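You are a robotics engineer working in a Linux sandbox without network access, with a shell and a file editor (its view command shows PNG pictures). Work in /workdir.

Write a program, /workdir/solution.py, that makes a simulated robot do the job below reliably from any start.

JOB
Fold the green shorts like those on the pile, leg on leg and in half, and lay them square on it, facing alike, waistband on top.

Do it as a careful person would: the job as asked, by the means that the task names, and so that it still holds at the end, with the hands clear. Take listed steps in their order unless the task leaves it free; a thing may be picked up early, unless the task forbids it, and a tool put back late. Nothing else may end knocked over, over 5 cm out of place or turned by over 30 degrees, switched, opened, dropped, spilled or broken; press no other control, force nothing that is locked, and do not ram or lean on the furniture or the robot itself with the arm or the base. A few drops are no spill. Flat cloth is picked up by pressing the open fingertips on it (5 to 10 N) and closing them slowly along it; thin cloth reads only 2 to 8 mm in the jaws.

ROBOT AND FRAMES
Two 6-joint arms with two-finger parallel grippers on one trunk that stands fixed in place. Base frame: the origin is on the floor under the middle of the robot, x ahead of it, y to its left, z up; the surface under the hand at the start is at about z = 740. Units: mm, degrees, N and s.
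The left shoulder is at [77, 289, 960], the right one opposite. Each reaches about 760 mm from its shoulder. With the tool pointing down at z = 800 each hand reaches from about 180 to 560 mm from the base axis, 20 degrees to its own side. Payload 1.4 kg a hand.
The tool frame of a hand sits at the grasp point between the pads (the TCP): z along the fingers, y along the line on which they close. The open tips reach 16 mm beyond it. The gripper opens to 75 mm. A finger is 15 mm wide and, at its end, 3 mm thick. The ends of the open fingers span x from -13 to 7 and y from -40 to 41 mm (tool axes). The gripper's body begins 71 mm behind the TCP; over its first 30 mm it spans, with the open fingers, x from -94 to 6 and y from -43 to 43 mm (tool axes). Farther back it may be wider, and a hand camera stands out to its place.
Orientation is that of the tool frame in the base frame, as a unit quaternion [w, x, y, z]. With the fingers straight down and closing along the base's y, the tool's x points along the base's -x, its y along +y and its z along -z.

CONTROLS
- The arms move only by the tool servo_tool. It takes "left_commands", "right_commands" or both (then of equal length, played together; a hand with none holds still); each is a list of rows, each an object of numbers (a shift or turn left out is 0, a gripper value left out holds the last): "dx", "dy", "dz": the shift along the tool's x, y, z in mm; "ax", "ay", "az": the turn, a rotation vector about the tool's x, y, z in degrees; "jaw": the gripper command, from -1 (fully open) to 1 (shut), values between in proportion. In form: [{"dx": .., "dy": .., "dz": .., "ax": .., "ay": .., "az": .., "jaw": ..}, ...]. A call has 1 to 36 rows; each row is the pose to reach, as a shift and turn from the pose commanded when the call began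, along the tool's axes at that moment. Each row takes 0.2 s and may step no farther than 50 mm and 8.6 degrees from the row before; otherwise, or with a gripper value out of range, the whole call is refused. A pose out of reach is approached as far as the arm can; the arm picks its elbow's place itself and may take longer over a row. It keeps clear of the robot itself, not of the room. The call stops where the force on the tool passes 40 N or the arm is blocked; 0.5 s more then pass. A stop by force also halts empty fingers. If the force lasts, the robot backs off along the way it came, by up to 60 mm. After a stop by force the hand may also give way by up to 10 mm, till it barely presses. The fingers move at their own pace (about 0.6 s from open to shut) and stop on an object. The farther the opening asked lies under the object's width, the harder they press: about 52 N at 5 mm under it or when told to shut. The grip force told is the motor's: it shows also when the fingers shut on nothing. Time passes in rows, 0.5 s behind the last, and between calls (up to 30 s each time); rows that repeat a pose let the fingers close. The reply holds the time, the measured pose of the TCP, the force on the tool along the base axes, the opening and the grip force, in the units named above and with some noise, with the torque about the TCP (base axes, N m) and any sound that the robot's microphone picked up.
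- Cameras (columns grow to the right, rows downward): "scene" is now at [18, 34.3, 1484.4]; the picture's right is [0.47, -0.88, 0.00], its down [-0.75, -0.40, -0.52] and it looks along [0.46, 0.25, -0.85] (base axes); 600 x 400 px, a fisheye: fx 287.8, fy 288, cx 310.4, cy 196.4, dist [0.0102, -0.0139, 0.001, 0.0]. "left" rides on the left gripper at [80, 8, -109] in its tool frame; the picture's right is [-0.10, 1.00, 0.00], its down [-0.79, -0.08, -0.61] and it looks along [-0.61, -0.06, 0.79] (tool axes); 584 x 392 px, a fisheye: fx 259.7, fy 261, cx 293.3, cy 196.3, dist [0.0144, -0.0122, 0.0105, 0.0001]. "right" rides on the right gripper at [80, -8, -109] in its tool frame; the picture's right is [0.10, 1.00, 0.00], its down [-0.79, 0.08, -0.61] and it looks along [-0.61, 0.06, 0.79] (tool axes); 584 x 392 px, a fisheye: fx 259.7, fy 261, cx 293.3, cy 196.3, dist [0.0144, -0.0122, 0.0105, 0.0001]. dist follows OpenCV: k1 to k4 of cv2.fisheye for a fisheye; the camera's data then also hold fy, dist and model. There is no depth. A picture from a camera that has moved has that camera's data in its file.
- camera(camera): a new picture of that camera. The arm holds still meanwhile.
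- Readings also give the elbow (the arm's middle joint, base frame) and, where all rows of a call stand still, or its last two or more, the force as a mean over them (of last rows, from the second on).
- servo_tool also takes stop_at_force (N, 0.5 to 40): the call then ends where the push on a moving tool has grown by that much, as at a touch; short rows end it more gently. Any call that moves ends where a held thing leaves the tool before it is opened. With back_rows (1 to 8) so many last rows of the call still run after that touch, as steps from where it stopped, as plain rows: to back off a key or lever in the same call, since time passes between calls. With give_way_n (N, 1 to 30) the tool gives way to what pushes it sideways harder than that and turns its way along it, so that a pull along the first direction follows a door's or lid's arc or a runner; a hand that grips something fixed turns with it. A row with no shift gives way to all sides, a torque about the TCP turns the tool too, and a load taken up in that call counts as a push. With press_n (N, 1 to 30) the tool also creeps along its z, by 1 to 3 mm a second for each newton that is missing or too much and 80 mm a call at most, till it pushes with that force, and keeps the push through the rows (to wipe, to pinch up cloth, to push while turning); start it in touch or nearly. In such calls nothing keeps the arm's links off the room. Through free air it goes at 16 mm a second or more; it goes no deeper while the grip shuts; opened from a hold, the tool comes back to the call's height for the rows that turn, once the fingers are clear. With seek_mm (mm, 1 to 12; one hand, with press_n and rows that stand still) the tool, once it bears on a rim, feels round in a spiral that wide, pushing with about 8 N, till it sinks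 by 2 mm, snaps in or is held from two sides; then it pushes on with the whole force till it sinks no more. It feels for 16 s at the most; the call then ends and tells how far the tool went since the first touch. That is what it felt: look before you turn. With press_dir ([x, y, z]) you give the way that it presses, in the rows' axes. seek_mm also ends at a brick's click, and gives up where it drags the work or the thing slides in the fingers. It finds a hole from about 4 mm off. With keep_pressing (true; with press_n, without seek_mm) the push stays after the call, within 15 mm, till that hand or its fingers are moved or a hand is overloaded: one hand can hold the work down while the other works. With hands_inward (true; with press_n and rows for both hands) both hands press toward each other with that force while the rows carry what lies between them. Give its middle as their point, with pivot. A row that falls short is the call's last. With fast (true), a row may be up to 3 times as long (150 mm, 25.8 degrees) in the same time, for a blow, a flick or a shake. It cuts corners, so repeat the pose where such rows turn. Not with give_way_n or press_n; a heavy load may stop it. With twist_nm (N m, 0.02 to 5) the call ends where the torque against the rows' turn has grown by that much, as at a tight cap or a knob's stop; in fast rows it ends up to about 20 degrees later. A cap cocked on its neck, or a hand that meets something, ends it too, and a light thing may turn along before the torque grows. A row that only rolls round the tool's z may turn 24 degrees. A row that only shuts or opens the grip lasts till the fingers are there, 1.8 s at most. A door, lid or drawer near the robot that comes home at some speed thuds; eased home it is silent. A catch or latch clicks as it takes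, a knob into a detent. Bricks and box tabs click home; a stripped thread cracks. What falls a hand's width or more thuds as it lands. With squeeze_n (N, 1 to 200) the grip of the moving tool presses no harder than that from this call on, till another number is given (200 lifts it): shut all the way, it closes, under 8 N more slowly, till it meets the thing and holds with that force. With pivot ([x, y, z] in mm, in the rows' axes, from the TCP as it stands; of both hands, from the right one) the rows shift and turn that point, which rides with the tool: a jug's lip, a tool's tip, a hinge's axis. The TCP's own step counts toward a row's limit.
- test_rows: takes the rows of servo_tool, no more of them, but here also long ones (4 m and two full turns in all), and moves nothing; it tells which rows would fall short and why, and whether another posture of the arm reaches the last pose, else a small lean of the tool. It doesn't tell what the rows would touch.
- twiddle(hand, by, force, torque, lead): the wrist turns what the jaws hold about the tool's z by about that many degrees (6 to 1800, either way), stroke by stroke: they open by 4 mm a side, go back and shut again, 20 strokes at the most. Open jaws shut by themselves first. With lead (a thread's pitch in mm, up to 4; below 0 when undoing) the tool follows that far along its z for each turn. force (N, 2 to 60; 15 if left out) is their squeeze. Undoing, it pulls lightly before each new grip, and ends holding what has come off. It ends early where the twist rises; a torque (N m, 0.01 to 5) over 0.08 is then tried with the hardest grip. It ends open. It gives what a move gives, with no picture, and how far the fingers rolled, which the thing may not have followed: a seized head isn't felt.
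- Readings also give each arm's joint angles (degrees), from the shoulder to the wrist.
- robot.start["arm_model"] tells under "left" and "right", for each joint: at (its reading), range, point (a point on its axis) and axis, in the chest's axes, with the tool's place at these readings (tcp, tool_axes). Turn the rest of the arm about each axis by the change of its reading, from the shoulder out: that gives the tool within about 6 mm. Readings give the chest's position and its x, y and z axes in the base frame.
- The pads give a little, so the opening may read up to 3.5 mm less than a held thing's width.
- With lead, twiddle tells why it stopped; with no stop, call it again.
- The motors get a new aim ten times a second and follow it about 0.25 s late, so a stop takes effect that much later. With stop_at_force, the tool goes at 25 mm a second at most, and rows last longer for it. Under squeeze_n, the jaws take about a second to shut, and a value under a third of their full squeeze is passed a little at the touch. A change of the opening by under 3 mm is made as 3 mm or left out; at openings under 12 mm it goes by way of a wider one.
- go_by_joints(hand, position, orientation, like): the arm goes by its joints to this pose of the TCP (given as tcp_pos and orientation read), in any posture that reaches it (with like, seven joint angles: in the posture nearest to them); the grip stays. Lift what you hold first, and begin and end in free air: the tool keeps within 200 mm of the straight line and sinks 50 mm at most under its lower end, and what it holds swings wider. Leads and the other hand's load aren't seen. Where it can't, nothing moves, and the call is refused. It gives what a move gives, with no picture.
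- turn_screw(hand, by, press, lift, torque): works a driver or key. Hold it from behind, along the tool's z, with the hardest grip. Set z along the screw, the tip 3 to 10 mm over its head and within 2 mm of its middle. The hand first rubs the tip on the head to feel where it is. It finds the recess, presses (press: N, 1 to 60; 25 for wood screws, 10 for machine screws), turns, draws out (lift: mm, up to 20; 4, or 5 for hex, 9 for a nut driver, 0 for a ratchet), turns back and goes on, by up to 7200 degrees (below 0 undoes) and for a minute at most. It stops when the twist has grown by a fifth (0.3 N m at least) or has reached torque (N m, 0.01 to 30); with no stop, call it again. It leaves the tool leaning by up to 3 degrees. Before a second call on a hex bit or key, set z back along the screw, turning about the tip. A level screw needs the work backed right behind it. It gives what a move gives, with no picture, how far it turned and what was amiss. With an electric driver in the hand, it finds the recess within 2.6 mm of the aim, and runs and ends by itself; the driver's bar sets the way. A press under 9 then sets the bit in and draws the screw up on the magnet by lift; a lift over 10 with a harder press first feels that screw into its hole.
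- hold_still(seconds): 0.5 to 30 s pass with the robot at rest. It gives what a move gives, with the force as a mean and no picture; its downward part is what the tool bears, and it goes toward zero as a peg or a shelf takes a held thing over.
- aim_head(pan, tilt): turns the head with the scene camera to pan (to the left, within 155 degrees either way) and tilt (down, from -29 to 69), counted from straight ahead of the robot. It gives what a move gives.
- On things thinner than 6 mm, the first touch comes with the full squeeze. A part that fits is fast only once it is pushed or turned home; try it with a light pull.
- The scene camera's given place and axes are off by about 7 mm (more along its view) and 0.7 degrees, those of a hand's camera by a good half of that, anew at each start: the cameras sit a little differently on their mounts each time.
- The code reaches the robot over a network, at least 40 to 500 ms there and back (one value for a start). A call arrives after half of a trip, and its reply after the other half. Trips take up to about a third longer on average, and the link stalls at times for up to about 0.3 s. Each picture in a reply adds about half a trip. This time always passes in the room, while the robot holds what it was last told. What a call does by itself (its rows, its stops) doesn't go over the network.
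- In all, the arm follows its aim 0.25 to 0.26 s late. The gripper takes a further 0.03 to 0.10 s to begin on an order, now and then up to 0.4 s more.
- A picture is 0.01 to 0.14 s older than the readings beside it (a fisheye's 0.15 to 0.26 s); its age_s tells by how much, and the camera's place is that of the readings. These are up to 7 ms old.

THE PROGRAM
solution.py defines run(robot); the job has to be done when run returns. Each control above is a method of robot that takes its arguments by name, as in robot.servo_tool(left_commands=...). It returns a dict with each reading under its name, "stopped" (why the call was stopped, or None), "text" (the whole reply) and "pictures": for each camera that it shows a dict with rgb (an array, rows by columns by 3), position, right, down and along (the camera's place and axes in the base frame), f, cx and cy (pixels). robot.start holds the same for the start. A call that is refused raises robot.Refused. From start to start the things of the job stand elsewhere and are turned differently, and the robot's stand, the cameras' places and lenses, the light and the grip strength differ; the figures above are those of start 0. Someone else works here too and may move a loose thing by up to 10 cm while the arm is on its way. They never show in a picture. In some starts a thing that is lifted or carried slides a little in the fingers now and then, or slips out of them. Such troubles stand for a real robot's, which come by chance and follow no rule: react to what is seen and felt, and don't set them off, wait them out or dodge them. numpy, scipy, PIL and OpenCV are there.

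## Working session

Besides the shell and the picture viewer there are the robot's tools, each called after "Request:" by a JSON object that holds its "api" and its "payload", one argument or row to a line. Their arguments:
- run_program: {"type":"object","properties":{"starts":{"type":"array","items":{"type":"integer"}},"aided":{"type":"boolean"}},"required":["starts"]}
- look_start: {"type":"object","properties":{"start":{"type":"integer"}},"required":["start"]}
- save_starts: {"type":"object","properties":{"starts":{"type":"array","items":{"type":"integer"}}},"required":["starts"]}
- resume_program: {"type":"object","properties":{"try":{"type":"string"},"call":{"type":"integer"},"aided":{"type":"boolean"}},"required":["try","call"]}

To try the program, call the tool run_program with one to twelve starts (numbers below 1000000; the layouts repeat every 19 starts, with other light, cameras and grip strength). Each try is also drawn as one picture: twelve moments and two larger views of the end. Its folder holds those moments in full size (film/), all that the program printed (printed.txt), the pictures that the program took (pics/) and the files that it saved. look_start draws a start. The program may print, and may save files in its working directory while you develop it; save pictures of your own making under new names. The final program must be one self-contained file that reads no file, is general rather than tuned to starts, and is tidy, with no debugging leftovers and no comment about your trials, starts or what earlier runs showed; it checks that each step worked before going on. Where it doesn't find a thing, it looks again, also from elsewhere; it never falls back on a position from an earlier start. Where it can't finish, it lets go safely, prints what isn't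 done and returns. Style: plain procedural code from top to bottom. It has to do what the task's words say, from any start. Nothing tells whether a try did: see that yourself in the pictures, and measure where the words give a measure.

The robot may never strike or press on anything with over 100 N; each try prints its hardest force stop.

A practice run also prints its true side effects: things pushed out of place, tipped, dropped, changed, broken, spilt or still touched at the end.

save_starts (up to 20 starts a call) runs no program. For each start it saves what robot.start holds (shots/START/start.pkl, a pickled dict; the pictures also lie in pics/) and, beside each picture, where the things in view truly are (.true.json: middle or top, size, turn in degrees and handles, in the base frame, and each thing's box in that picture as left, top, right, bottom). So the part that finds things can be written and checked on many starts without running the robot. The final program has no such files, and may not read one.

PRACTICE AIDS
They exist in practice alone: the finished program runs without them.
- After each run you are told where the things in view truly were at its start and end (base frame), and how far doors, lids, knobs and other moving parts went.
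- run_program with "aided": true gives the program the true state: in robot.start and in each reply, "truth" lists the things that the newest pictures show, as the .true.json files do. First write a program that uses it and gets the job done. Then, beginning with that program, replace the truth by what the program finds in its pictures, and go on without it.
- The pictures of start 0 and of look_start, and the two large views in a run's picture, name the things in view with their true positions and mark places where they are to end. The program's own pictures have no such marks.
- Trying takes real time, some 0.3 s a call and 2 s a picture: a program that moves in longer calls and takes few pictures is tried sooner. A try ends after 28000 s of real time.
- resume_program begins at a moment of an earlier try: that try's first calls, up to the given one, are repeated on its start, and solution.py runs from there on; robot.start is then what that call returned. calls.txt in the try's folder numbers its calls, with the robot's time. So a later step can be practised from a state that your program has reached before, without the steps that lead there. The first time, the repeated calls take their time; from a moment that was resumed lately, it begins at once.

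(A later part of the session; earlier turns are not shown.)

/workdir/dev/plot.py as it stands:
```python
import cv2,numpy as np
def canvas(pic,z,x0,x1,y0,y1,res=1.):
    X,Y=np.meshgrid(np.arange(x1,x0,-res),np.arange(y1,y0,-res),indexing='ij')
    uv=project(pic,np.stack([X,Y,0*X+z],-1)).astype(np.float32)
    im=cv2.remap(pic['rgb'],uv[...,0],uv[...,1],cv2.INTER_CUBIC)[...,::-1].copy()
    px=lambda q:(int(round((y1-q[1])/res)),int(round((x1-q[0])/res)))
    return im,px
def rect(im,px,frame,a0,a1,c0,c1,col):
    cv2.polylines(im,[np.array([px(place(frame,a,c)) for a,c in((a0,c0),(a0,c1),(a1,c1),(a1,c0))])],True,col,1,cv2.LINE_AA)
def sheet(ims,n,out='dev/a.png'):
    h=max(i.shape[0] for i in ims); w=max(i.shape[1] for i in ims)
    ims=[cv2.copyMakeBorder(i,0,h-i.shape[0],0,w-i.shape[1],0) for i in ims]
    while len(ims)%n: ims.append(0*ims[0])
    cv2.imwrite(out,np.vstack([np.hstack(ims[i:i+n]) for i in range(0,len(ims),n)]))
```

```bash
cd /workdir && cat src/d_steps.py
```

```text
# ---------------------------------------------------------------- the job

def find(measure, name):
    """Measures something in the head camera's picture; where that fails, looks again with the head turned."""
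    found = measure(look("scene"))
    if found is None:
        for pan, tilt in ((-20, 60), (20, 60), (0, 66)):
            state["reading"] = state["robot"].aim_head(pan=pan, tilt=tilt)
            found = measure(look("scene"))
            if found is not None:
                break
        state["reading"] = state["robot"].aim_head(pan=0, tilt=58)
    if found is None:
        raise Failed(f"{name} could not be made out")
    return found


def pile_in(pic):
    points = pile_outline(pic)
    if len(points) < 100:
        return None
    frame, length, width = box_of(points, 0, 45)
    if not (200 < length < 350 and 230 < width < 400):
        return None
    return {"frame": frame, "length": length, "width": width, "outline": np.stack(own(frame, points), 1)}


def followed(pile, pic):
    """Sets the pile's frame anew where the part of it that is in view shows that it has been moved."""
    points = pile_outline(pic)[::3]
    along, across = own(pile["frame"], points)
    if ((abs(along) > pile["length"] / 2 + 12) | (abs(across) > pile["width"] / 2 + 15)).sum() > 6:
        edge, (origin, heading) = cKDTree(pile["outline"]), pile["frame"]

        def misfit(v):
            return np.minimum(edge.query(np.stack(own((origin + [v[0], v[1], 0], heading + v[2]), points), 1))[0], 15)

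        shifts = np.arange(-110., 111, 10)
        best = min(([x, y, turn] for x in shifts for y in shifts for turn in range(-20, 21, 5)), key=lambda v: misfit(v).sum())
        best = least_squares(misfit, best, loss="cauchy", f_scale=3, x_scale=[3, 3, 1]).x
        if misfit(best).mean() < 0.8 * misfit(np.zeros(3)).mean():
            pile["frame"] = origin + [best[0], best[1], 0], heading + best[2]
    return pile


def leg_on_leg_in(pic):
    points = on_plane(pic, green_rim(pic), TABLE + 13)
    if len(points) < 100:
        return None
    frame = corner_of(points[points[:, 0] > points[:, 0].max() - 300], 8, 25)
    along, across = own(frame, points)
    return {"frame": frame, "outline": points, "length": -np.percentile(along, 5), "width": -np.percentile(across[along < -380], 1)}


def get_ready():
    state["reading"] = state["robot"].aim_head(pan=0, tilt=58)
    park(*HANDS)
    state["mount"]["scene"] = head_error(look("scene"))


def bring_within_reach():
    """Draws the open shorts sideways by a hip till the left arm will reach their waist. Returns them as they lie then."""
    for _ in range(4):
        shorts = find(open_shorts, "the open shorts")
        heading = shorts["frame"][1]
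        waist = place((shorts["waist"], heading), min(HEM_X - shorts["hem"][0], 0), 0)
        y = waist[1]
        if np.linalg.norm((waist - FOOT["left"])[:2]) < LEFT_REACH + 10 and max(y, shorts["hem"][1]) < 190:
            return shorts
        side = 1 if y < 85 else -1
        tip = place(shorts["frame"], -0.52 * shorts["length"], side * 0.36 * shorts["width"], TABLE + 2)
        shift = np.clip(side * (85 - y), 45, 170) * unit(heading + side * 90)
        hand = "left" if side > 0 else "right"
        start, end = (reach(hand, point, 0, free=(40, 45, 0)) for point in (tip, tip + shift))
        swing({hand: raised(start, 60)}, jaw=0)
        move({hand: [raised(start, 20), pushing(hand, start, 5), pushing(hand, end, 5)]}, step=20)
        lift_off({hand: (read(hand)[0], end[1])})
        park(hand)
    raise Failed("the shorts could not be brought within reach")


def take_hems(shorts):
    """Draws the legs together with the right hand's fingertips and pinches up both at their inner edges."""
    heading = shorts["frame"][1]
    pose = reach("right", shorts["hem"] + 2 * UP, heading, free=(12, 50, 0))
    swing({"right": raised(pose, 70)})
    calibrate("right")
    slit = slit_near(look("right"), (shorts["hem"] + 6 * UP, heading))
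    if slit is None or np.hypot(*slit[:2]) > 32 or abs(slit[2] - shorts["gap"]) > 15:
        return False
    for _ in range(9):
        pose = press({"right": pose}, 75)["right"]
        slit = slit_near(look("right"), (read("right")[0], heading))
        if slit is None:
            break
        along, across, gap = slit
        if gap < 8 and abs(across) < 3 and abs(along) < 12:
            shut({"right": pose})
            if state["reading"]["right_width"] > 3:
                return True
            set_jaws(["right"], 30)
        elif gap >= 8 and abs(across) + gap / 2 < 34 and abs(along) < 20:
            set_jaws(["right"], 75 - min(gap - 3, 56))
        lift_off({"right": pose})
        pose = place((pose[0], heading), along if abs(along) > 6 else 0, across, pose[0][2]), pose[1]
    lift_off({"right": pose})
    return False


def take_waist(spot, heading):
    """Pinches up the centre seam with the left hand, where it meets the waistband."""
    spot = spot - max(np.linalg.norm((spot - FOOT["left"])[:2]) - LEFT_REACH, 0) * unit(heading) + 2 * UP
    swing({"left": raised(reach("left", spot, heading, free=(12, 50, 0)), 60)})
    calibrate("left")
    below = place((read("left")[0], heading), 0, 0, TABLE + 6)
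    seam = centre_seam(look("left"), (below, heading))
    if seam is not None:
        spot = place((spot, heading), 0, seam + own((spot, heading), below)[1] - TOP_LEG_LEAD, spot[2])
    pose = reach("left", spot, heading, free=(12, 50, 0))
    if not pinch({"left": pose}, 50, lambda hand: -own((spot, heading), read(hand)[0])[1] * unit(heading + 90), 4):
        raise Failed("the waist could not be pinched up")


def check_grips(hands, what):
    if not all(map(holds, hands)):
        raise Failed(f"the shorts slipped from the fingers {what}")


def fold_leg_on_leg():
    """Lifts the shorts by their centre line, at the hem and the waist, and lays them down to the left."""
    for _ in range(3):
        shorts = bring_within_reach()
        if take_hems(shorts):
            break
        park("right")
    else:
        raise Failed("the hems could not be pinched up")
    heading = shorts["frame"][1]
    start = read("right")[0] * [1, 1, 0]
    hem = place((start, heading), min(HEM_X - start[0], 0), 0, 0)
    move({"right": [reach("right", point + (TABLE + 45) * UP, heading, -5, side) for point, side in ((start, 10), (hem, 38))]}, step=25)
    take_waist(shorts["waist"] + (read("right")[0] - start) @ unit(heading) * unit(heading), heading)
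    lay_leg_on_leg()


def lay_leg_on_leg():
    waist, hem = (read(hand)[0] * [1, 1, 0] for hand in HANDS)
    span = np.linalg.norm(waist - hem)

    def carry(stations, step):
        """Each station: the waist's grip, the centre line's heading and slack, the hem's height, and how both hands tip sideways."""
        ways = {"left": [], "right": []}
        for tip, line, slack, height, left_side, right_side in stations:
            ways["left"].append(reach("left", tip, min(line, 12), 30, left_side))
            ways["right"].append(reach("right", place((np.array(tip), line), slack - span, 0, height), min(line, 12), -8, right_side))
        move(ways, step)

    line, top = heading_of(waist - hem), np.array([620., 22., 0.])
    carry([(waist + 800 * UP - 6 * unit(line), line, 10, 830, -12, 38),
           (0.7 * waist + 0.3 * top + 900 * UP, 0.7 * line + 4, 10, 930, -30, 35),
           (top + 985 * UP, 13, 10, 1035, -35, 25)], 35)
    check_grips(HANDS, "as they were lifted")
    carry([((620, 27, 960), 14, 10, 1025, -35, 15), ((620, 55, 920), 14, 10, 1005, -35, 15), ((620, 148, 895), 15, 8, 975, -35, 15),
           ((622, 222, 835), 11.5, 5, 865, -35, 15), ((624, 305, 765), 10, 0, 765, -30, 15)], 25)
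    set_jaws(HANDS, 36)
    waist, hem = (state["aim"][hand][0] + 33 * unit(100) for hand in HANDS)
    move({"left": [reach("left", waist, 9, 30, -25), reach("left", waist + 85 * UP, 9, 30, -10)],
          "right": [reach("right", hem, 9, -8, 15), reach("right", hem + 85 * UP + 10 * unit(-80), 9, -8, 20)]}, step=25)
    park(*HANDS)


def flatten_crease(width):
    """Strokes the upper leg out toward the crease, ever lower till the shorts lie this wide, and presses the crease flat."""
    folded = find(leg_on_leg_in, "the shorts, folded leg on leg")
    for height in (22, 17, 13):
        frame = folded["frame"]
        way = [reach("left", place(frame, along, across, TABLE + z), frame[1], free=(40, 50, 0))
               for along in (-150, -215, -280, -345) for across, z in ((-70, 50), (-70, height), (5, height), (5, 55))]
        swing({"left": raised(way[0], 25)}, jaw=0)
        move({"left": way}, step=25)
        park("left")
        folded = find(leg_on_leg_in, "the shorts, folded leg on leg")
        if folded["width"] > width:
            break
    pat("left", [place(folded["frame"], along, -10, TABLE + 2) for along in np.linspace(-20, -275, 6)], folded["frame"][1])
    park("left")


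def flatten_bundle(bundle):
    frame, length, height = bundle["frame"], bundle["length"], TABLE + 2 * PIECE + 5
    pat("right", [place(frame, along, -14, height) for along in np.linspace(-25, 22 - length, 5)], frame[1])
    pat("right", [place(frame, 14 - length, across, height) for across in np.linspace(-70, -235, 4)], frame[1] - 90)
    park("right")


def fold_in_half(folded, length, width):
    """Lifts the shorts along the fold line and lays them down toward the robot, waistband on top.

    The right hand keeps its hold on the fold.
    """
    frame, heading = folded["frame"], folded["frame"][1]
    along, across = own(frame, folded["outline"])
    edges = across[abs(along + length) < 25]
    slant = LEG_SPRING + np.clip((width - folded["width"]) / (2 * (folded["length"] - length)), -0.04, 0.06)
    spots = {hand: place(frame, -length + slant * (c + 130), c, TABLE + 4)
             for hand, c in zip(HANDS, (np.percentile(edges, 80) - 28, np.percentile(edges, 20) + 34))}
    poses, errors = {}, {}
    for hand, lean in (("left", 18), ("right", -18)):
        pose = reach(hand, spots[hand], heading - 90, lean, free=(12, 50, 0))
        swing({hand: raised(pose, 110)})
        move({hand: [raised(pose, 80)]}, jaw=70)
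        error = tip_error(look(hand), read(hand)[0], folded["outline"])
        errors[hand] = np.zeros(3) if error is None else error[:3]
        poses[hand] = pose[0] - errors[hand] * [1, 1, 0], pose[1]

    def miss(hand):
        off = spots[hand] - read(hand)[0] - errors[hand]
        return off @ unit(heading) * unit(heading) + 0.6 * off @ unit(heading + 90) * unit(heading + 90)

    if not pinch(poses, 70, miss, 4.5):
        raise Failed("the fold could not be pinched up")
    left, right = (read(hand)[0] * [1, 1, 0] for hand in HANDS)
    span = np.linalg.norm(left - right)

    def carry(stations, step):
        """Each station: the left grip, the garment's heading, the hands' tip sideways, their leans and their slack."""
        ways = {"left": [], "right": []}
        for tip, line, side, left_lean, right_lean, pull in stations:
            ways["left"].append(reach("left", tip, line - 90, left_lean, side))
            ways["right"].append(reach("right", np.array(tip) + (span + pull) * unit(line - 90), line - 90, right_lean, side))
        move(ways, step)

    line = heading_of(left - right) - 90
    carry([(left + 830 * UP, line, 0, 18, -15, 5), (left + [0, -8, 930], line + 1, 0, 16, -8, 10),
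           (left + [30, -28, 1040], line + 4, 15, 14, 0, 15), ((570, 150, 1045), 18, 35, 12, 6, 22)], 35)
    check_grips(HANDS, "as they were lifted")
    carry([((560, 147, 1005), 18, 35, 12, 6, 22), ((529, 105, 965), 18, 35, 12, 6, 22), ((464, 84, 920), 18, 35, 12, 6, 22),
           ((378, 72, 865), 18, 30, 12, 6, 22), ((313, 67, 815), 18, 20, 18, -3, 22), ((260, 60, 768), 18, 10, 18, -3, 22)], 25)
    let_go({"left": 22 * unit(198) + 8 * unit(108)})
    park("left")
    check_grips(["right"], "as they were laid down")


def bundle_in(pic, pile, guess):
    """The folded shorts: their frame at the corner between waistband and crease, their outline and their length."""
    points = draped_outline(pic, pile)
    if len(points) < 80:
        return None
    frame = corner_of(points, guess, 20)
    along, across = own(frame, points)
    fold = along[(across < -15) & (across > -130) & (along < -150)]
    return {"frame": frame, "outline": points, "length": -np.percentile(fold, 30)} if len(fold) > 8 else None


def tow_path(tip, heading, steering, distance):
    """Where the grip and the heading go when the bundle trails a grip that is pulled off its diagonal by these angles."""
    path, stride = [], distance / len(steering) / 3
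    for angle in steering:
        for _ in range(3):
            tip = tip + stride * unit(heading + TOW_DIAGONAL + angle)
            heading = heading + np.degrees(stride * np.sin(np.radians(angle)) / TOW_ARM)
        path.append((tip, heading))
    return path


def tow_plan(tip, heading, goal, goal_heading):
    """The path that brings the grip to its goal with the bundle turned right, steering least at the end."""
    count = int(np.clip(np.linalg.norm(goal - tip) / 30, 1, 14))
    farthest = max(570, np.linalg.norm((goal - FOOT["right"])[:2]))

    def misfit(v):
        path = tow_path(tip, heading, v[:-1], v[-1])
        beyond = [max(0, np.linalg.norm((p - FOOT["right"])[:2]) - farthest) for p, _ in path]
        middle = place(path[-1], 110, 120) - place((goal, goal_heading), 110, 120)
        weights = 0.03 + 0.6 * np.exp(-v[-1] * np.linspace(1, 0, count) / 100) * min(1, v[-1] / 400)
        return [*middle[:2], 3 * (path[-1][1] - goal_heading), *v[:-1] * weights, *np.diff(v[:-1]) * 0.04, *beyond, 0.01 * v[-1]]

    v = least_squares(misfit, [*np.zeros(count), np.linalg.norm(goal - tip) + 1], x_scale=[10] * count + [50],
                      bounds=([-60] * count + [0], [60] * count + [2000])).x
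    return tow_path(tip, heading, v[:-1], v[-1]), v[-1]


def lay_on_pile(pile):
    """Draws the folded shorts by their corner onto the pile, steering by the head camera."""
    heading, left_to_go, length, lag = 18., 1000., None, np.zeros(3)
    for _ in range(16):
        bundle = find(lambda pic: bundle_in(pic, followed(pile, pic), heading), "the folded shorts")
        length = length or bundle["length"]
        tip, frame = read("right")[0] * [1, 1, 0], bundle["frame"]
        if 50 < left_to_go < 280:
            frame = frame[0], frame[1] - DRAPE_TURN
        corner = place(pile["frame"], length / 2 + 7, pile["width"] / 2 - 4, 0), pile["frame"][1]
        path, distance = tow_plan(tip, frame[1], place(corner, *own(frame, tip), 0), corner[1])
        if distance < 6:
            break
        way = []
        for i, (point, heading) in enumerate(path[:int(np.ceil(len(path) / 4))]):
            left_to_go = distance * (1 - (i + 1) / len(path))
            height = TABLE + 2 * PIECE + 25 + 35 * np.clip((left_to_go - 30) / 110, 0, 1)
            way.append(reach("right", point + height * UP + lag, heading - 90, 0, 25))
        move({"right": way})
        check_grips(["right"], "on their way to the pile")
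        lag = np.clip(state["aim"]["right"][0] - read("right")[0], -20, 20)
    move({"right": [reach("right", state["aim"]["right"][0], heading - 90, 0, 12)]})
    let_go({"right": 22 * unit(heading + 180)})
    park("right")
    flatten_bundle(find(lambda pic: bundle_in(pic, followed(pile, pic), heading), "the folded shorts"))


def run(robot):
    state.update(robot=robot, reading=robot.start, mount={camera: np.zeros(6) for camera in (*HANDS, "scene")})
    state["aim"] = {hand: read(hand) for hand in HANDS}
    try:
        get_ready()
        fold_leg_on_leg()
        flatten_crease(294)
        folded = find(leg_on_leg_in, "the shorts, folded leg on leg")
        pile = find(pile_in, "the pile")
        fold_in_half(folded, pile["length"] - 18, pile["width"])
        lay_on_pile(pile)
        look("scene")
    except (Failed, robot.Refused) as trouble:
        print("Not done:", trouble)
```

```bash
cd /workdir && cat src/b_see.py; cat dev/build.py; ls dev; ls
```

```text
# ---------------------------------------------------------------- pictures

def project(pic, points):
    d = np.asarray(points, float) - pic["position"]
    x, y = d @ pic["right"], d @ pic["down"]
    r = np.hypot(x, y) + 1e-9
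    t = np.arctan2(r, d @ pic["along"])
    t = t * np.polyval([*pic["dist"][::-1], 1], t ** 2)
    return np.stack([pic["cx"] + pic["f"] * t * x / r, pic["cy"] + pic["fy"] * t * y / r], -1)


def rays(pic, pixels):
    a, b = (pixels[..., 0] - pic["cx"]) / pic["f"], (pixels[..., 1] - pic["cy"]) / pic["fy"]
    t = bent = np.hypot(a, b) + 1e-9
    for _ in range(6):
        t = bent / np.polyval([*pic["dist"][::-1], 1], t ** 2)
    local = np.stack([a * np.sin(t) / bent, b * np.sin(t) / bent, np.cos(t)], -1)
    return local @ np.array([pic["right"], pic["down"], pic["along"]])


def on_plane(pic, pixels, z):
    d = rays(pic, pixels)
    return pic["position"] + d * ((z - pic["position"][2]) / np.minimum(d[..., 2], -1e-3))[..., None]


def remounted(pic, error):
    """The picture with its camera shifted by error[:3] and turned by error[3:], in the camera's axes."""
    axes = np.array([pic["right"], pic["down"], pic["along"]]).T
    right, down, along = (axes @ Rotation.from_rotvec(error[3:], degrees=True).as_matrix()).T
    return dict(pic, position=pic["position"] + axes @ error[:3], right=right, down=down, along=along)


def sample(image, pixels):
    return map_coordinates(np.asarray(image, np.float32), [pixels[..., 1], pixels[..., 0]], order=1, mode="nearest")


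def steepest(image, lines):
    """On each line of pixels: where the image rises most, and by how much."""
    rise = gaussian_filter1d(sample(image, lines), 3, axis=1, order=1, mode="nearest")
    return lines[np.arange(len(lines)), rise.argmax(1)], 10 * rise.max(1)


def tints(pic):
    """Greenness, warmth and lightness of each pixel, against the picture's own white."""
    rgb = cv2.GaussianBlur(pic["rgb"].astype(np.float32), (0, 0), 0.8) + 4
    pale = np.where(rgb.max(2) < 250, rgb.min(2), 0)
    r, g, b = np.log(rgb / np.median(rgb[pale >= np.percentile(pale, 92)], axis=0)).transpose(2, 0, 1)
    return (g - r) + 0.63 * (g - b), (g - b) - 0.63 * (g - r), np.exp((r + g + b) / 3)


def blobs(mask, share):
    """The connected parts of a mask that have at least this share of the largest one's area."""
    mask = cv2.morphologyEx(mask.astype(np.uint8), cv2.MORPH_OPEN, np.ones((3, 3), np.uint8))
    _, labels, stats, _ = cv2.connectedComponentsWithStats(mask)
    areas = np.append(0, stats[1:, cv2.CC_STAT_AREA])
    return (areas >= max(share * areas.max(), 60))[labels]


def green_mask(pic):
    green, _, light = tints(pic)
    mask = (green > 0.16) & (light > 0.2)
    if mask.any():
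        mask &= light > 0.5 * np.median(light[mask])
    return blobs(mask, 0.1)


def rim(mask, image, least):
    """The pixels, to a fraction, where the masked thing ends with a rise of the image."""
    contours = cv2.findContours(mask.astype(np.uint8), cv2.RETR_LIST, cv2.CHAIN_APPROX_NONE)[0]
    if not contours:
        return np.zeros((0, 2))
    at = np.vstack(contours)[:, 0]
    outward = -np.stack(np.gradient(cv2.GaussianBlur(mask.astype(np.float32), (0, 0), 1.5))[::-1], -1)[at[:, 1], at[:, 0]]
    outward /= np.linalg.norm(outward, axis=1, keepdims=True) + 1e-9
    pixels, rise = steepest(image, at[:, None] + outward[:, None] * np.arange(-2.5, 4, 0.25)[:, None])
    return pixels[rise > least * np.percentile(rise, 75)]


def green_rim(pic):
    rgb = pic["rgb"].astype(np.float32)
    return rim(green_mask(pic), rgb[..., 0] + rgb[..., 2], 0.25)


def head_error(pic):
    """How the head camera sits on its mount, from the edges of the robot's base plate."""
    front, back, side, top = PLATE.values()
    edges = [((front, y), (1, 0)) for y in np.linspace(-390, 390, 40)]
    for s in (-1, 1):
        edges += [((back, s * y), (-1, 0)) for y in np.linspace(250, 390, 10)]
        edges += [((x, s * side), (0, s)) for x in (*np.linspace(-60, 10, 8), 122, 128, 134, 140)]
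    points, normals = np.array([(*p, top) for p, _ in edges]), np.array([(*n, 0) for _, n in edges])
    error = np.zeros(6)
    for span in (24, 6):
        lines = project(remounted(pic, error), points[:, None] + normals[:, None] * np.arange(-span, span, 0.4)[:, None])
        pixels, _ = steepest(pic["rgb"].mean(2), lines)
        error = least_squares(lambda e: np.append(((on_plane(remounted(pic, e), pixels, top) - points) * normals).sum(1) / 1.5,
                                                  e / [4, 4, 8, 0.45, 0.45, 0.45]), error, loss="soft_l1").x
    return error


def outer_line(values):
    """Where the outermost dense row of these coordinates lies, and how many of them it holds."""
    grid = np.percentile(values, 98) + np.arange(-16, 3, 0.5)
    weight = np.exp(-0.5 * ((values - grid[:, None]) / 2.5) ** 2).sum(1)
    return grid[weight.argmax()], weight.max()


def corner_of(points, guess, span):
    """The frame at the square corner of an outline whose edges face about this heading and to the left of it."""
    fits = [(outer_line(points @ unit(h)), outer_line(points @ unit(h + 90)), h) for h in guess + np.arange(-span, span, 0.5)]
    (far, _), (left, _), heading = max(fits, key=lambda f: f[0][1] + f[1][1])
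    return far * unit(heading) + left * unit(heading + 90), heading


def pile_mask(pic):
    """The pile's top piece: warm-coloured, and lying on the table to the right."""
    green, warm, light = tints(pic)
    x, y, _ = on_plane(pic, np.stack(np.meshgrid(*map(np.arange, green.shape[::-1])), -1), TABLE + 2 * PIECE).transpose(2, 0, 1)
    near = (x > 130) & (x < 720) & (y < -150) & (y > -1000)
    ground = np.median(warm[near & (abs(green) < 0.1) & (warm < 0.2) & (light > 0.5)])
    mask = blobs((warm > ground + 0.13) & (abs(green) < 0.13) & (light > 0.35), 0)
    count, labels = cv2.connectedComponents(mask.astype(np.uint8))
    return blobs((np.bincount(labels[near], minlength=count) > 0.95 * np.bincount(labels.ravel()))[labels] & mask, 0.1)


def pile_outline(pic):
    rgb = pic["rgb"].astype(np.float32)
    return on_plane(pic, rim(pile_mask(pic), rgb[..., 2] - rgb[..., 0], 0.25), TABLE + PIECE + 2)


def draped_outline(pic, pile):
    """The outline of the folded shorts, which lie on the table, on the pile or across its edge."""
    pixels = rim(green_mask(pic), -tints(pic)[0], 0.2)
    points = on_plane(pic, pixels, TABLE + 10)
    for share in np.linspace(0, 1, 17):
        higher = on_plane(pic, pixels, TABLE + 10 + 2 * PIECE * share)
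        along, across = own(pile["frame"], higher)
        beside = np.hypot((abs(along) - pile["length"] / 2).clip(0), (abs(across) - pile["width"] / 2).clip(0))
        points[beside <= 60 * (1 - share)] = higher[beside <= 60 * (1 - share)]
    return points


def box_of(points, guess, span):
    """The frame at the middle of a folded garment's outline, with its length and width."""
    def straightness(heading):
        return sum(outer_line(points @ unit(heading + side))[1] for side in (0, 90, 180))
    heading = max(guess + np.arange(-span, span, 0.5), key=straightness)
    far, left, near = (outer_line(points @ unit(heading + side))[0] for side in (0, 90, 180))
    right = np.percentile(points @ unit(heading - 90), 99)
    return ((far - near) / 2 * unit(heading) + (left - right) / 2 * unit(heading + 90), heading), far + near, left + right


def leg_gap(points, frame, along):
    """The middle and width of the gap between the legs at this level; no width where none is seen."""
    a, c = own(frame, points)
    c = np.sort(c[(abs(a - along) < 15) & (abs(c) < 70)])
    if len(c) < 6:
        return 0., 0.
    split = (c[1] + c[-2]) / 2
    left, right = np.median(c[c >= split]), np.median(c[c <= split])
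    return (left + right) / 2, left - right


def open_shorts(pic):
    """Shorts that lie open: their frame at the middle of the waist, length, width, and the gap between the legs."""
    points = on_plane(pic, green_rim(pic), TABLE + 6)
    if len(points) < 150:
        return None
    heading = 0.
    for _ in range(2):
        left, right = (points[np.argmax(points @ unit(heading + side))] for side in (40, -40))
        heading = heading_of(left - right) - 90
    frame = (left + right) / 2, heading
    along, across = own(frame, points)
    length = -np.percentile(along[abs(across) < 130], 5)
    middle, gap = leg_gap(points, frame, HEM_GRIP - length)
    if not (350 < length < 650 and 280 < np.linalg.norm(left - right) < 520 and abs(heading) < 35):
        return None
    return {"frame": frame, "length": length, "width": np.ptp(across), "gap": gap,
            "hem": place(frame, HEM_GRIP - length, middle), "waist": place(frame, -WAIST_GRIP, 0)}


def slit_near(pic, frame):
    """From a frame's origin to the point between the legs where the hems are pinched: along, across, and the gap there."""
    points = on_plane(pic, green_rim(pic), frame[0][2])
    along, across = own(frame, points)
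    hems = along[(abs(abs(across) - 70) < 28) & (abs(along + HEM_GRIP) < 45)]
    if len(hems) < 10:
        return None
    return np.median(hems) + HEM_GRIP, *leg_gap(points, frame, -8)


def seam_offset(pic, frame, stretch, span):
    """How far to the left of a frame's origin a thin dark seam runs, over this stretch along it, or None."""
    along, across = np.meshgrid(np.arange(*stretch), np.arange(-span, span, 0.5), indexing="ij")
    grey = np.log(cv2.GaussianBlur(pic["rgb"].mean(2), (0, 0), 0.7) + 4)
    best = (0., None)
    for slant in np.arange(-0.3, 0.31, 0.02):
        points = frame[0] + along[..., None] * unit(frame[1]) + (across + slant * along)[..., None] * unit(frame[1] + 90)
        profile = sample(grey, project(pic, points)).mean(0)
        depth = np.minimum(profile[:-14], profile[14:]) - profile[7:-7]
        best = max(best, (depth.max(), across[0, 7 + depth.argmax()]), key=lambda b: b[0])
    return best[1] if best[0] > 0.02 else None


def centre_seam(pic, frame):
    """How far to the left of a frame's origin the centre seam meets the waistband, or None."""
    band = seam_offset(pic, (frame[0], frame[1] - 90), (-60, 60), 60)
    return None if band is None else seam_offset(pic, (frame[0] + band * unit(frame[1]), frame[1]), (-24, -5), 35)


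def hand_error(pic, pose):
    """How a hand's camera sits on its mount, from where it sees the tips of the open fingers."""
    tip, turn = pose
    light = tints(pic)[2]
    seen, expected = [], []
    for side in (-39.7, 39.7):
        x, y = np.meshgrid(np.arange(28, -25, -0.5), side + np.arange(-15, 15, 0.25), indexing="ij")
        pixels = project(pic, tip + np.stack([x, y, 0 * x], -1) @ turn.T)
        shade = sample(light, pixels)
        dark = shade < (np.percentile(shade, 3) + np.percentile(shade[:15], 20)) / 2
        row = min(np.argmax(dark.sum(1) >= 8) + 2, len(dark) - 1)
        if row < 5 or not 6 <= dark[row].sum() <= 40:
            return None
        seen.append(pixels[row][dark[row]].mean(0))
        expected.append(tip + turn @ [4.3, side, 0])
    fit = least_squares(lambda e: np.append((project(remounted(pic, e), expected) - seen) / 0.8, e / [3, 3, 5, 0.3, 0.3, 0.3]), np.zeros(6))
    return fit.x if fit.cost < 12 else None


def tip_error(pic, tip, outline):
    """How far the fingertips truly lie from their reading: fits the hand's view of the cloth to the head's outline of it."""
    sights = rays(pic, green_rim(pic))
    sights = sights[sights[:, 2] < -0.4][::3]
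    if len(sights) < 40:
        return None
    joined = np.linalg.norm(np.diff(outline, axis=0), axis=1) < 10
    edge = cKDTree(np.linspace(outline[:-1][joined], outline[1:][joined], 6, endpoint=False).reshape(-1, 3))

    def distances(error):
        turn = Rotation.from_rotvec(error[3:], degrees=True).as_matrix()
        eye, d = tip + error[:3] + turn @ (pic["position"] - tip), sights @ turn.T
        return edge.query(eye + d * ((outline[0, 2] - eye[2]) / d[:, 2])[:, None])[0] * sights[:, 2] ** 2

    error = np.zeros(6)
    for scale in (10, 4, 1.5):
        error = least_squares(lambda e: np.append(np.sqrt(np.log1p((distances(e) / scale) ** 2)) * 0.5, e / [10, 10, 5, 3, 3, 3]),
                              error, x_scale=[3, 3, 3, 1, 1, 1], max_nfev=25).x
    return error if np.median(distances(error)) < 2.5 else None
# build.py [final | RUN CALL EXP] : builds solution.py
import sys,glob,pickle,re
src=''.join(open(f).read() for f in sorted(glob.glob('src/*.py')))
if sys.argv[1:2]!=['final']:
    stages=[n for n in ('get_ready','take_hems','fold_leg_on_leg','lay_leg_on_leg','flatten_crease','flatten_bundle','fold_in_half','lay_on_pile','check_result','nudge') if f'def {n}(' in src]
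    traced=[n for n in ('head_error','hand_error','open_shorts','slit_near','centre_seam','leg_on_leg_in','pile_in','tip_error','bundle_in','tow_plan','pile_shift','misfit_on') if f'def {n}(' in src]
    src+=f'\nSTAGES={stages}\nTRACED={traced}\nRESUME=None\n'
    if len(sys.argv)==2:
        src+=open(f'dev/{sys.argv[1]}.py').read()
    if len(sys.argv)>3:
        m=pickle.load(open(f'runs/{sys.argv[1]}/marks.pkl','rb'))[int(sys.argv[2])]
        print('resume before',m[0])
        src+=f'RESUME=({sys.argv[2]},{m[1]!r})\n'+open(f'dev/{sys.argv[3]}.py').read()
    src+=open('dev/tail.py').read()
open('solution.py','w').write(src)
compile(src,'solution.py','exec')
a.png
b.png
build.py
c.png
cal.pkl
cal.py
col.py
e1.py
e10.py
e11.py
e12.py
e13.py
e14.py
e15.py
e16.py
e17.py
e18.py
e19.py
e2.py
e20.py
e21.py
e22.py
e23.py
e24.py
e3.py
e4.py
e5.py
e6.py
e7.py
e8.py
e9.py
f1.py
f2.py
f3.py
fa.py
fin.py
g.py
hp.py
hv.py
hw.py
hz.py
kin.py
last.py
ld.py
lib0.py
lib1.py
m_right.png
m_scene.png
mk.py
mk12.sh
montage.py
ov.py
p1.py
p2.py
p3.py
p4.py
pair.py
plot.py
pre.py
raw.py
sc.py
show.py
sk.py
slack.py
stg.py
t.py
t2.py
t3.py
tail.py
tf.py
top.py
tr.py
tw.py
tw2.py
v1.py
v2.py
x1.py
x10.py
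x12.in
x12.py
x13.py
x14.py
x2.py
x3.py
x4.py
x5.py
x6.py
x7.py
x8.py
x9.py
y1.py
dev
pics
runs
shots
solution.py
src
start0
```

```bash
cd /workdir && cat dev/tail.py dev/y1.py dev/x13.py dev/x9.py dev/f3.py dev/fin.py dev/f2.py dev/g.py; ls runs | tail -30
```

```text
# ---- development logging
import pickle as _pk, time as _tm
np.set_printoptions(suppress=True, precision=1, linewidth=200)
_LOG = []
_print = print
def print(*a):
    with open("log.txt", "a") as f: _print(*a, file=f)
    if str(a[0]).startswith(("Not done", "Done", "!")): _print(*a)
_MARKS = {}
_CALLS = [0]

class _Spy:
    def __init__(self, robot):
        self._r = robot; self.start = robot.start; self.Refused = robot.Refused; self.truth = {}
    def __getattr__(self, name):
        def call(**k):
            t = _tm.time()
            if _CALLS[0] not in _MARKS:
                _MARKS[_CALLS[0]] = (state.get("stage"), _pk.dumps(([], {k: v for k, v in state.items() if k not in ("robot", "reading")})))
                _pk.dump(_MARKS, open("marks.pkl", "wb"))
            try:
                r = getattr(self._r, name)(**k)
            except self._r.Refused as e:
                print("   REFUSED", name, e); raise
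            _CALLS[0] += 1
            if name == "camera":
                cam = k["camera"]
                _LOG.append(dict(n=_CALLS[0], stage=state.get("stage"), cam=cam, pic=r["pictures"][cam], truth=r.get("truth"), mount=state["mount"][cam].copy(),
                                 reading={a: b for a, b in state["reading"].items() if a not in ("pictures", "text", "truth", "arm_model")}))
                msg = ""
                for x in r.get("truth") or []:
                    d = {a: np.array(b).round().astype(int).tolist() for a, b in x.items() if a in ("own_corners", "neck", "top_z", "centre", "yaw")}
                    if self.truth.get(x["name"]) != d: msg += f"\n        TRUTH {x['name']} {d}"
                    self.truth[x["name"]] = d
                print(f"{_CALLS[0]:4d} look#{len(_LOG)-1} {cam}{msg}")
                with open("log.pkl", "ab") as f: _pk.dump(_LOG[-1], f)
            elif name != "aim_head":
                hs = [h for h in HANDS if h + "_commands" in k or k.get("hand") == h]
                old, state["reading"] = state["reading"], r
                out = []
                for h in hs:
                    p, R = read(h)
                    e = Rotation.from_matrix(R @ DOWN).as_euler("ZYX", degrees=True) * [1, -1, 1]
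                    out.append(f"{h[0].upper()} {p.round().astype(int)} {e.round().astype(int)} F={np.round(r[h+'_force']).astype(int)} M={R[:,0] @ r[h+'_moment']:.2f} w={r[h+'_width']} g={r[h+'_grip_force']:.0f}")
                state["reading"] = old
                odd = [l for l in r["text"].split("\n") if l and not l.startswith(("left_", "right_", "clock", "chest", "head", "left joints allow", "right joints allow"))]
                print(f"{_CALLS[0]:4d} {name[:5]} t={r['clock']} [{_tm.time()-t:.0f}s]", " | ".join(out), r["stopped"] or "", ("TEXT " + " ".join(odd)[:300]) if odd else "")
            return r
        return call

def _short(v):
    if isinstance(v, dict): return {k: _short(x) for k, x in v.items() if k not in ("outline", "rgb")}
    if isinstance(v, (tuple, list)): return [_short(x) for x in v]
    if isinstance(v, np.ndarray) and v.size > 9: return "."
    if isinstance(v, (np.ndarray, float, np.floating)): return np.round(v, 1).tolist()
    return v

def _trace(name, stage=False):
    f = globals()[name]
    def g(*a, **k):
        if stage:
            state["stage"] = name
            _MARKS[_CALLS[0]] = (name, _pk.dumps(([x for x in a if not callable(x)], {k: v for k, v in state.items() if k not in ("robot", "reading")})))
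            _pk.dump(_MARKS, open("marks.pkl", "wb"))
            print("=====", name, "after call", _CALLS[0])
        r = f(*a, **k)
        if name == "tow_plan": print("      plan from", _short(a), "dist", round(r[1]), "end", _short(r[0][-1]))
        elif not stage: print("     ", name, _short(r))
        return r
    globals()[name] = g

for _n in STAGES: _trace(_n, True)
for _n in TRACED: _trace(_n)
_run = run

def run(robot):
    spy = _Spy(robot)
    if RESUME is None:
        return _run(spy)
    _CALLS[0] = RESUME[0]
    args, saved = _pk.loads(RESUME[1])
    state.update(saved, robot=spy, reading=robot.start)
    if "left_tcp_pos" not in robot.start:
        state["reading"] = spy.hold_still(seconds=0.5)
    try:
        resumed(*args)
    except (Failed, robot.Refused) as trouble:
        print("Not done:", trouble)


def snap(*cams):
    for c in cams: look(c)
def fold_in_half(folded, *a):
    pose = reach("left", place(folded["frame"],-250,-28,TABLE+4), folded["frame"][1] - 90, 18, free=(12, 50, 0))
    swing({"left": raised(pose, 90)})
    look("left")
    raise Failed("end of experiment")
_take_waist = take_waist
def take_waist(*a):
    snap("right")
    _take_waist(*a)
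_shut = shut
def shut(poses):
    _shut(poses)
    if [*poses] == ["right"]: snap("right")
def resumed(*a):
    global check_grips
    def check_grips(*a): snap("scene", "left")
    lay_leg_on_leg()
    find(leg_on_leg_in, "the shorts, folded leg on leg")
    state["stage"]="flatten_crease"
    folded = find(leg_on_leg_in, "the shorts, folded leg on leg")
    state["stage"]="fold_in_half"
    pose = reach("left", place(folded["frame"],-250,-28,TABLE+4), folded["frame"][1] - 90, 18, free=(12, 50, 0))
    swing({"left": raised(pose, 90)})
    look("left")
def resumed(*a):
    global move
    _move = move
    def stepwise(ways, step=30., **k):
        if len(ways) == 2 and len(ways["left"]) >= 3:
            for i in range(len(ways["left"])):
                _move({h: [w[i]] for h, w in ways.items()}, step, **k)
                if len(ways["left"]) == 3: snap("scene", "left", "right")
                elif i in (0, 2): snap("right")
            return True
        return _move(ways, step, **k)
    move = stepwise
    snap("scene", "left", "right")
    lay_leg_on_leg()
    snap("scene")
# f3.py PREFIXES : hem pinch, hem after the drag, fold 1 before and after flattening, left hand's view
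exec(open('dev/ld.py').read())
ims=[]; H=300
for pre in sys.argv[1].split(','):
  for d in sorted(glob.glob(f'runs/{pre}*')):
    L=load(d[5:]); br=lambda im:np.clip((im-15.)*1.7,0,255).astype(np.uint8); row=[]
    for r in [r for r in L if r['cam']=='right' and r['stage']=='take_hems'][-2:]:
        a=br(cv2.resize(r['pic']['rgb'][20:220,170:410,::-1],(360,H),interpolation=cv2.INTER_CUBIC)); cv2.putText(a,f"{d[5:]} w={r['reading']['right_width']}",(4,14),0,0.5,(0,0,255),1); row.append(a)
    F=[r for r in L if r['stage']=='flatten_crease' and r['cam']=='scene']
    for r in (F[0],F[-1]) if F else ():
        g,px=canvas(pic_of(r),748,170,720,-60,380,550/H); g=br(g)[:H]; f=leg_on_leg_in(pic_of(r)); cv2.putText(g,f"{f['width']:.0f} n{len(F)}",(4,14),0,0.5,(0,0,255),1); row.append(g)
    for r in [r for r in L if r['stage']=='fold_in_half' and r['cam']=='left'][:1]:
        row.append(br(cv2.resize(r['pic']['rgb'][:300,:,::-1],(584,H),interpolation=cv2.INTER_CUBIC)))
    im=np.hstack(row); ims.append(np.pad(im,((0,0),(0,1800-im.shape[1]),(0,0))))
sheet(ims,1)
# fin.py RUNPREFIX ncols : last head picture round the pile, with the pile's true outline
exec(open('dev/ld.py').read())
ims=[]; n=int(sys.argv[2])
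for pre in sys.argv[1].split(','):
  for d in sorted(glob.glob(f'runs/{pre}*')):
    L=[r for r in load(d[5:]) if r['cam']=='scene']
    r=L[-1]; T={t['name']:t for q in L for t in q['truth'] or []}
    tops=[t for k,t in T.items() if k.startswith('folded')]
    if tops:
        b=max(tops,key=lambda t:t['centre'][2]); fr=(np.array(b['centre'],float),b['yaw']+90)
    else:
        fr=pile_in(pic_of(L[1]))['frame']
    c=fr[0]
    im,px=canvas(pic_of(r),782,c[0]-220,c[0]+220,c[1]-230,c[1]+230,460/(1900//n))
    im=np.clip(im*(215/np.percentile(im,90)),0,255).astype(np.uint8)
    rect(im,px,fr,-139,139,-158.5,158.5,(255,0,255))
    if 'green shorts' in T:
        t=T['green shorts']
        for q,col in zip([*t['own_corners'],t['neck'],*t['corners'][:2]],[(255,0,0),(0,0,255),(0,0,255),(255,0,0),(0,255,255),(255,255,255),(255,255,255)]): cv2.circle(im,px(q),3,col,1,cv2.LINE_AA)
        Q=np.array(own(fr,np.array([*t['own_corners'],t['neck'],*t['corners']],float))).T
        f=lambda q:' '.join(f'({a:.0f},{c:.0f})' for a,c in q)
        a,c=own(fr,on_plane(pic_of(r),rim(green_mask(pic_of(r)),-tints(pic_of(r))[0],0.2),780))
        print(d[5:],'mid',f([own(fr,np.array(t['centre'],float))]),'hems',f(Q[:2]),'waist',f(Q[2:5]),'fold',f(Q[5:7]),f'L {np.ptp(Q[:,0]):.0f} W {np.ptp(Q[:,1]):.0f} seen a {a.min():.0f}..{a.max():.0f} c {c.min():.0f}..{c.max():.0f} top',t['top_z'])
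    cv2.putText(im,d[5:],(4,14),0,0.5,(0,0,255),1); ims.append(im)
sheet(ims,n)
# f2.py PREFIXES : the hang, and fold 1 as laid
exec(open('dev/ld.py').read())
ims=[]
for pre in sys.argv[1].split(','):
  for d in sorted(glob.glob(f'runs/{pre}*')):
    L=load(d[5:]); br=lambda im:np.clip((im-15.)*1.7,0,255).astype(np.uint8)
    r=[r for r in L if r['stage']=='lay_leg_on_leg' and r['cam']=='scene'][0]
    a=br(cv2.resize(r['pic']['rgb'][90:290,240:390,::-1],(375,500),interpolation=cv2.INTER_CUBIC))
    r=[r for r in L if r['stage']=='flatten_crease'][0]
    g,px=canvas(pic_of(r),748,170,720,-40,380,550/500); g=br(g)
    cv2.putText(g,d[5:],(4,14),0,0.5,(0,0,255),1)
    r=[r for r in L if r['stage']=='fold_in_half' and r['cam']=='left'][0]
    im=br(cv2.resize(r['pic']['rgb'][:300,:,::-1],(973,500),interpolation=cv2.INTER_CUBIC))
    n=min(len(g),500); ims.append(np.hstack([a[:n],g[:n],im[:n]]))
sheet(ims,1)
# g.py RUN ncols idx.. : whole pictures, brightened
exec(open('dev/ld.py').read())
L=load(sys.argv[1]); n=int(sys.argv[2]); ims=[]
for i in [int(a) for a in sys.argv[3:]] or range(len(L)):
    im=L[i]['pic']['rgb'][:,:,::-1]
    if L[i]['cam']=='scene': im=im[40:280,110:470]
    else: im=im[:300,67:517]
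    im=cv2.resize(im,(1900//n,1900//n*2//3),interpolation=cv2.INTER_CUBIC); im=np.clip((im-15.)*1.6,0,255).astype(np.uint8)
    cv2.putText(im,f"#{i} c{L[i]['n']} {L[i]['cam']}",(4,14),0,0.5,(0,0,255),1); ims.append(im)
sheet(ims,n)
050_start1
051_start1
052_start1
052_start13
052_start2
052_start8
053_start8
054_start8
055_start2
056_start13
057_start13
058_start2
059_start13
060_start1
061_start13
062_start13
063_start13
064_start2
065_start2
066_start2
067_start2
068_start13
069_start13
069_start3
069_start4
069_start6
069_start7
069_start8
070_start2
071_start13
```

View /workdir/start0/pics/000_scene.png

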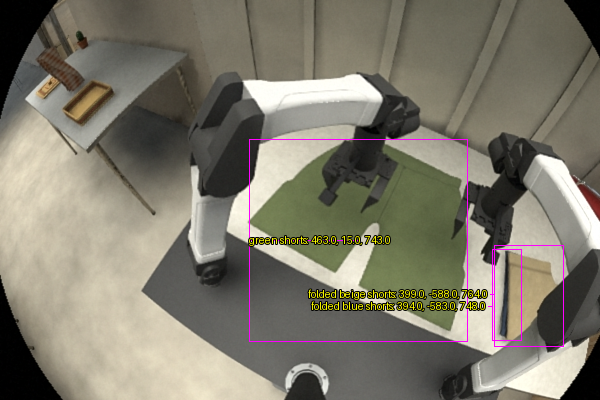

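```bash
cd /workdir && ls -la --time-style=full-iso runs | tail -22; python3 dev/fin.py 049,050,051,052 4; cat dev/ld.py
```

```text
drwxr-xr-x   4 agent agent 4096 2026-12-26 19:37:38.174658988 +0000 055_start2
drwxr-xr-x   4 agent agent 4096 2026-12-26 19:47:02.138682775 +0000 056_start13
drwxr-xr-x   4 agent agent 4096 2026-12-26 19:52:21.954696264 +0000 057_start13
drwxr-xr-x   4 agent agent 4096 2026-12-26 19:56:52.610707680 +0000 058_start2
drwxr-xr-x   4 agent agent 4096 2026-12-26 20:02:18.454721423 +0000 059_start13
drwxr-xr-x   4 agent agent 4096 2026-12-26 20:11:57.510745847 +0000 060_start1
drwxr-xr-x   4 agent agent 4096 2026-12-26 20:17:13.534759176 +0000 061_start13
drwxr-xr-x   4 agent agent 4096 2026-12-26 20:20:06.326766464 +0000 062_start13
drwxr-xr-x   4 agent agent 4096 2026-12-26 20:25:00.794778884 +0000 063_start13
drwxr-xr-x   4 agent agent 4096 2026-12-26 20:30:08.546791865 +0000 064_start2
drwxr-xr-x   4 agent agent 4096 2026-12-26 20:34:17.978802386 +0000 065_start2
drwxr-xr-x   4 agent agent 4096 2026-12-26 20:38:33.654813170 +0000 066_start2
drwxr-xr-x   4 agent agent 4096 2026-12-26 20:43:11.438824886 +0000 067_start2
drwxr-xr-x   4 agent agent 4096 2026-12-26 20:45:52.722831689 +0000 068_start13
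drwxr-xr-x   4 agent agent 4096 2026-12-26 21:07:43.178886962 +0000 069_start13
drwxr-xr-x   4 agent agent 4096 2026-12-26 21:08:37.486889252 +0000 069_start3
drwxr-xr-x   4 agent agent 4096 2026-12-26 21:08:14.550888285 +0000 069_start4
drwxr-xr-x   4 agent agent 4096 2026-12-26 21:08:16.462888365 +0000 069_start6
drwxr-xr-x   4 agent agent 4096 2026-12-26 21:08:28.042888854 +0000 069_start7
drwxr-xr-x   4 agent agent 4096 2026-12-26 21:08:25.546888749 +0000 069_start8
drwxr-xr-x   4 agent agent 4096 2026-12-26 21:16:35.494909414 +0000 070_start2
drwxr-xr-x   4 agent agent 4096 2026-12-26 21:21:36.714922119 +0000 071_start13
049_start1 mid (175,781) hems (-75,641) (-78,626) waist (408,703) (409,714) (421,893) fold (-37,912) (-78,626) L 499 W 286 seen a -84..392 c 627..903 top 767.0
050_start1 mid (-21,18) hems (53,-129) (46,-136) waist (137,-52) (142,-35) (138,139) fold (-144,143) (-142,-128) L 286 W 279 seen a -152..140 c -128..158 top 798.0
051_start1 mid (-26,29) hems (49,-118) (40,-129) waist (130,-36) (135,-23) (127,157) fold (-152,152) (-143,-118) L 287 W 286 seen a -154..135 c -118..171 top 800.0
052_start1 mid (-5,16) hems (60,-153) (41,-161) waist (143,-49) (151,-30) (147,144) fold (-110,149) (-142,-119) L 293 W 310 seen a -140..148 c -156..160 top 801.0
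052_start13 mid (-5,4) hems (41,-172) (32,-173) waist (144,-61) (146,-38) (148,134) fold (-136,-134) (38,-175) L 284 W 310 seen a -143..150 c -168..149 top 807.0
052_start2 mid (-31,9) hems (2,-168) (-14,-169) waist (125,-50) (128,-25) (133,137) fold (-165,-138) (-6,-177) L 299 W 328 seen a -165..136 c -168..165 top 807.0
052_start8 mid (-57,29) hems (50,-7) (78,-104) waist (36,-31) (108,28) (27,147) fold (-172,138) (-177,-102) L 285 W 265 seen a -177..109 c -113..175 top 818.0
import glob,pickle,sys
exec(''.join(open(f).read() for f in sorted(glob.glob('src/*.py'))))
exec(open('dev/plot.py').read())
np.set_printoptions(suppress=True, precision=1, linewidth=200)
def load(run):
    out=[]
    with open(f'runs/{run}/log.pkl','rb') as f:
        while True:
            try: out.append(pickle.load(f))
            except EOFError: return out
def pic_of(r): return remounted(r['pic'],r['mount'])
```

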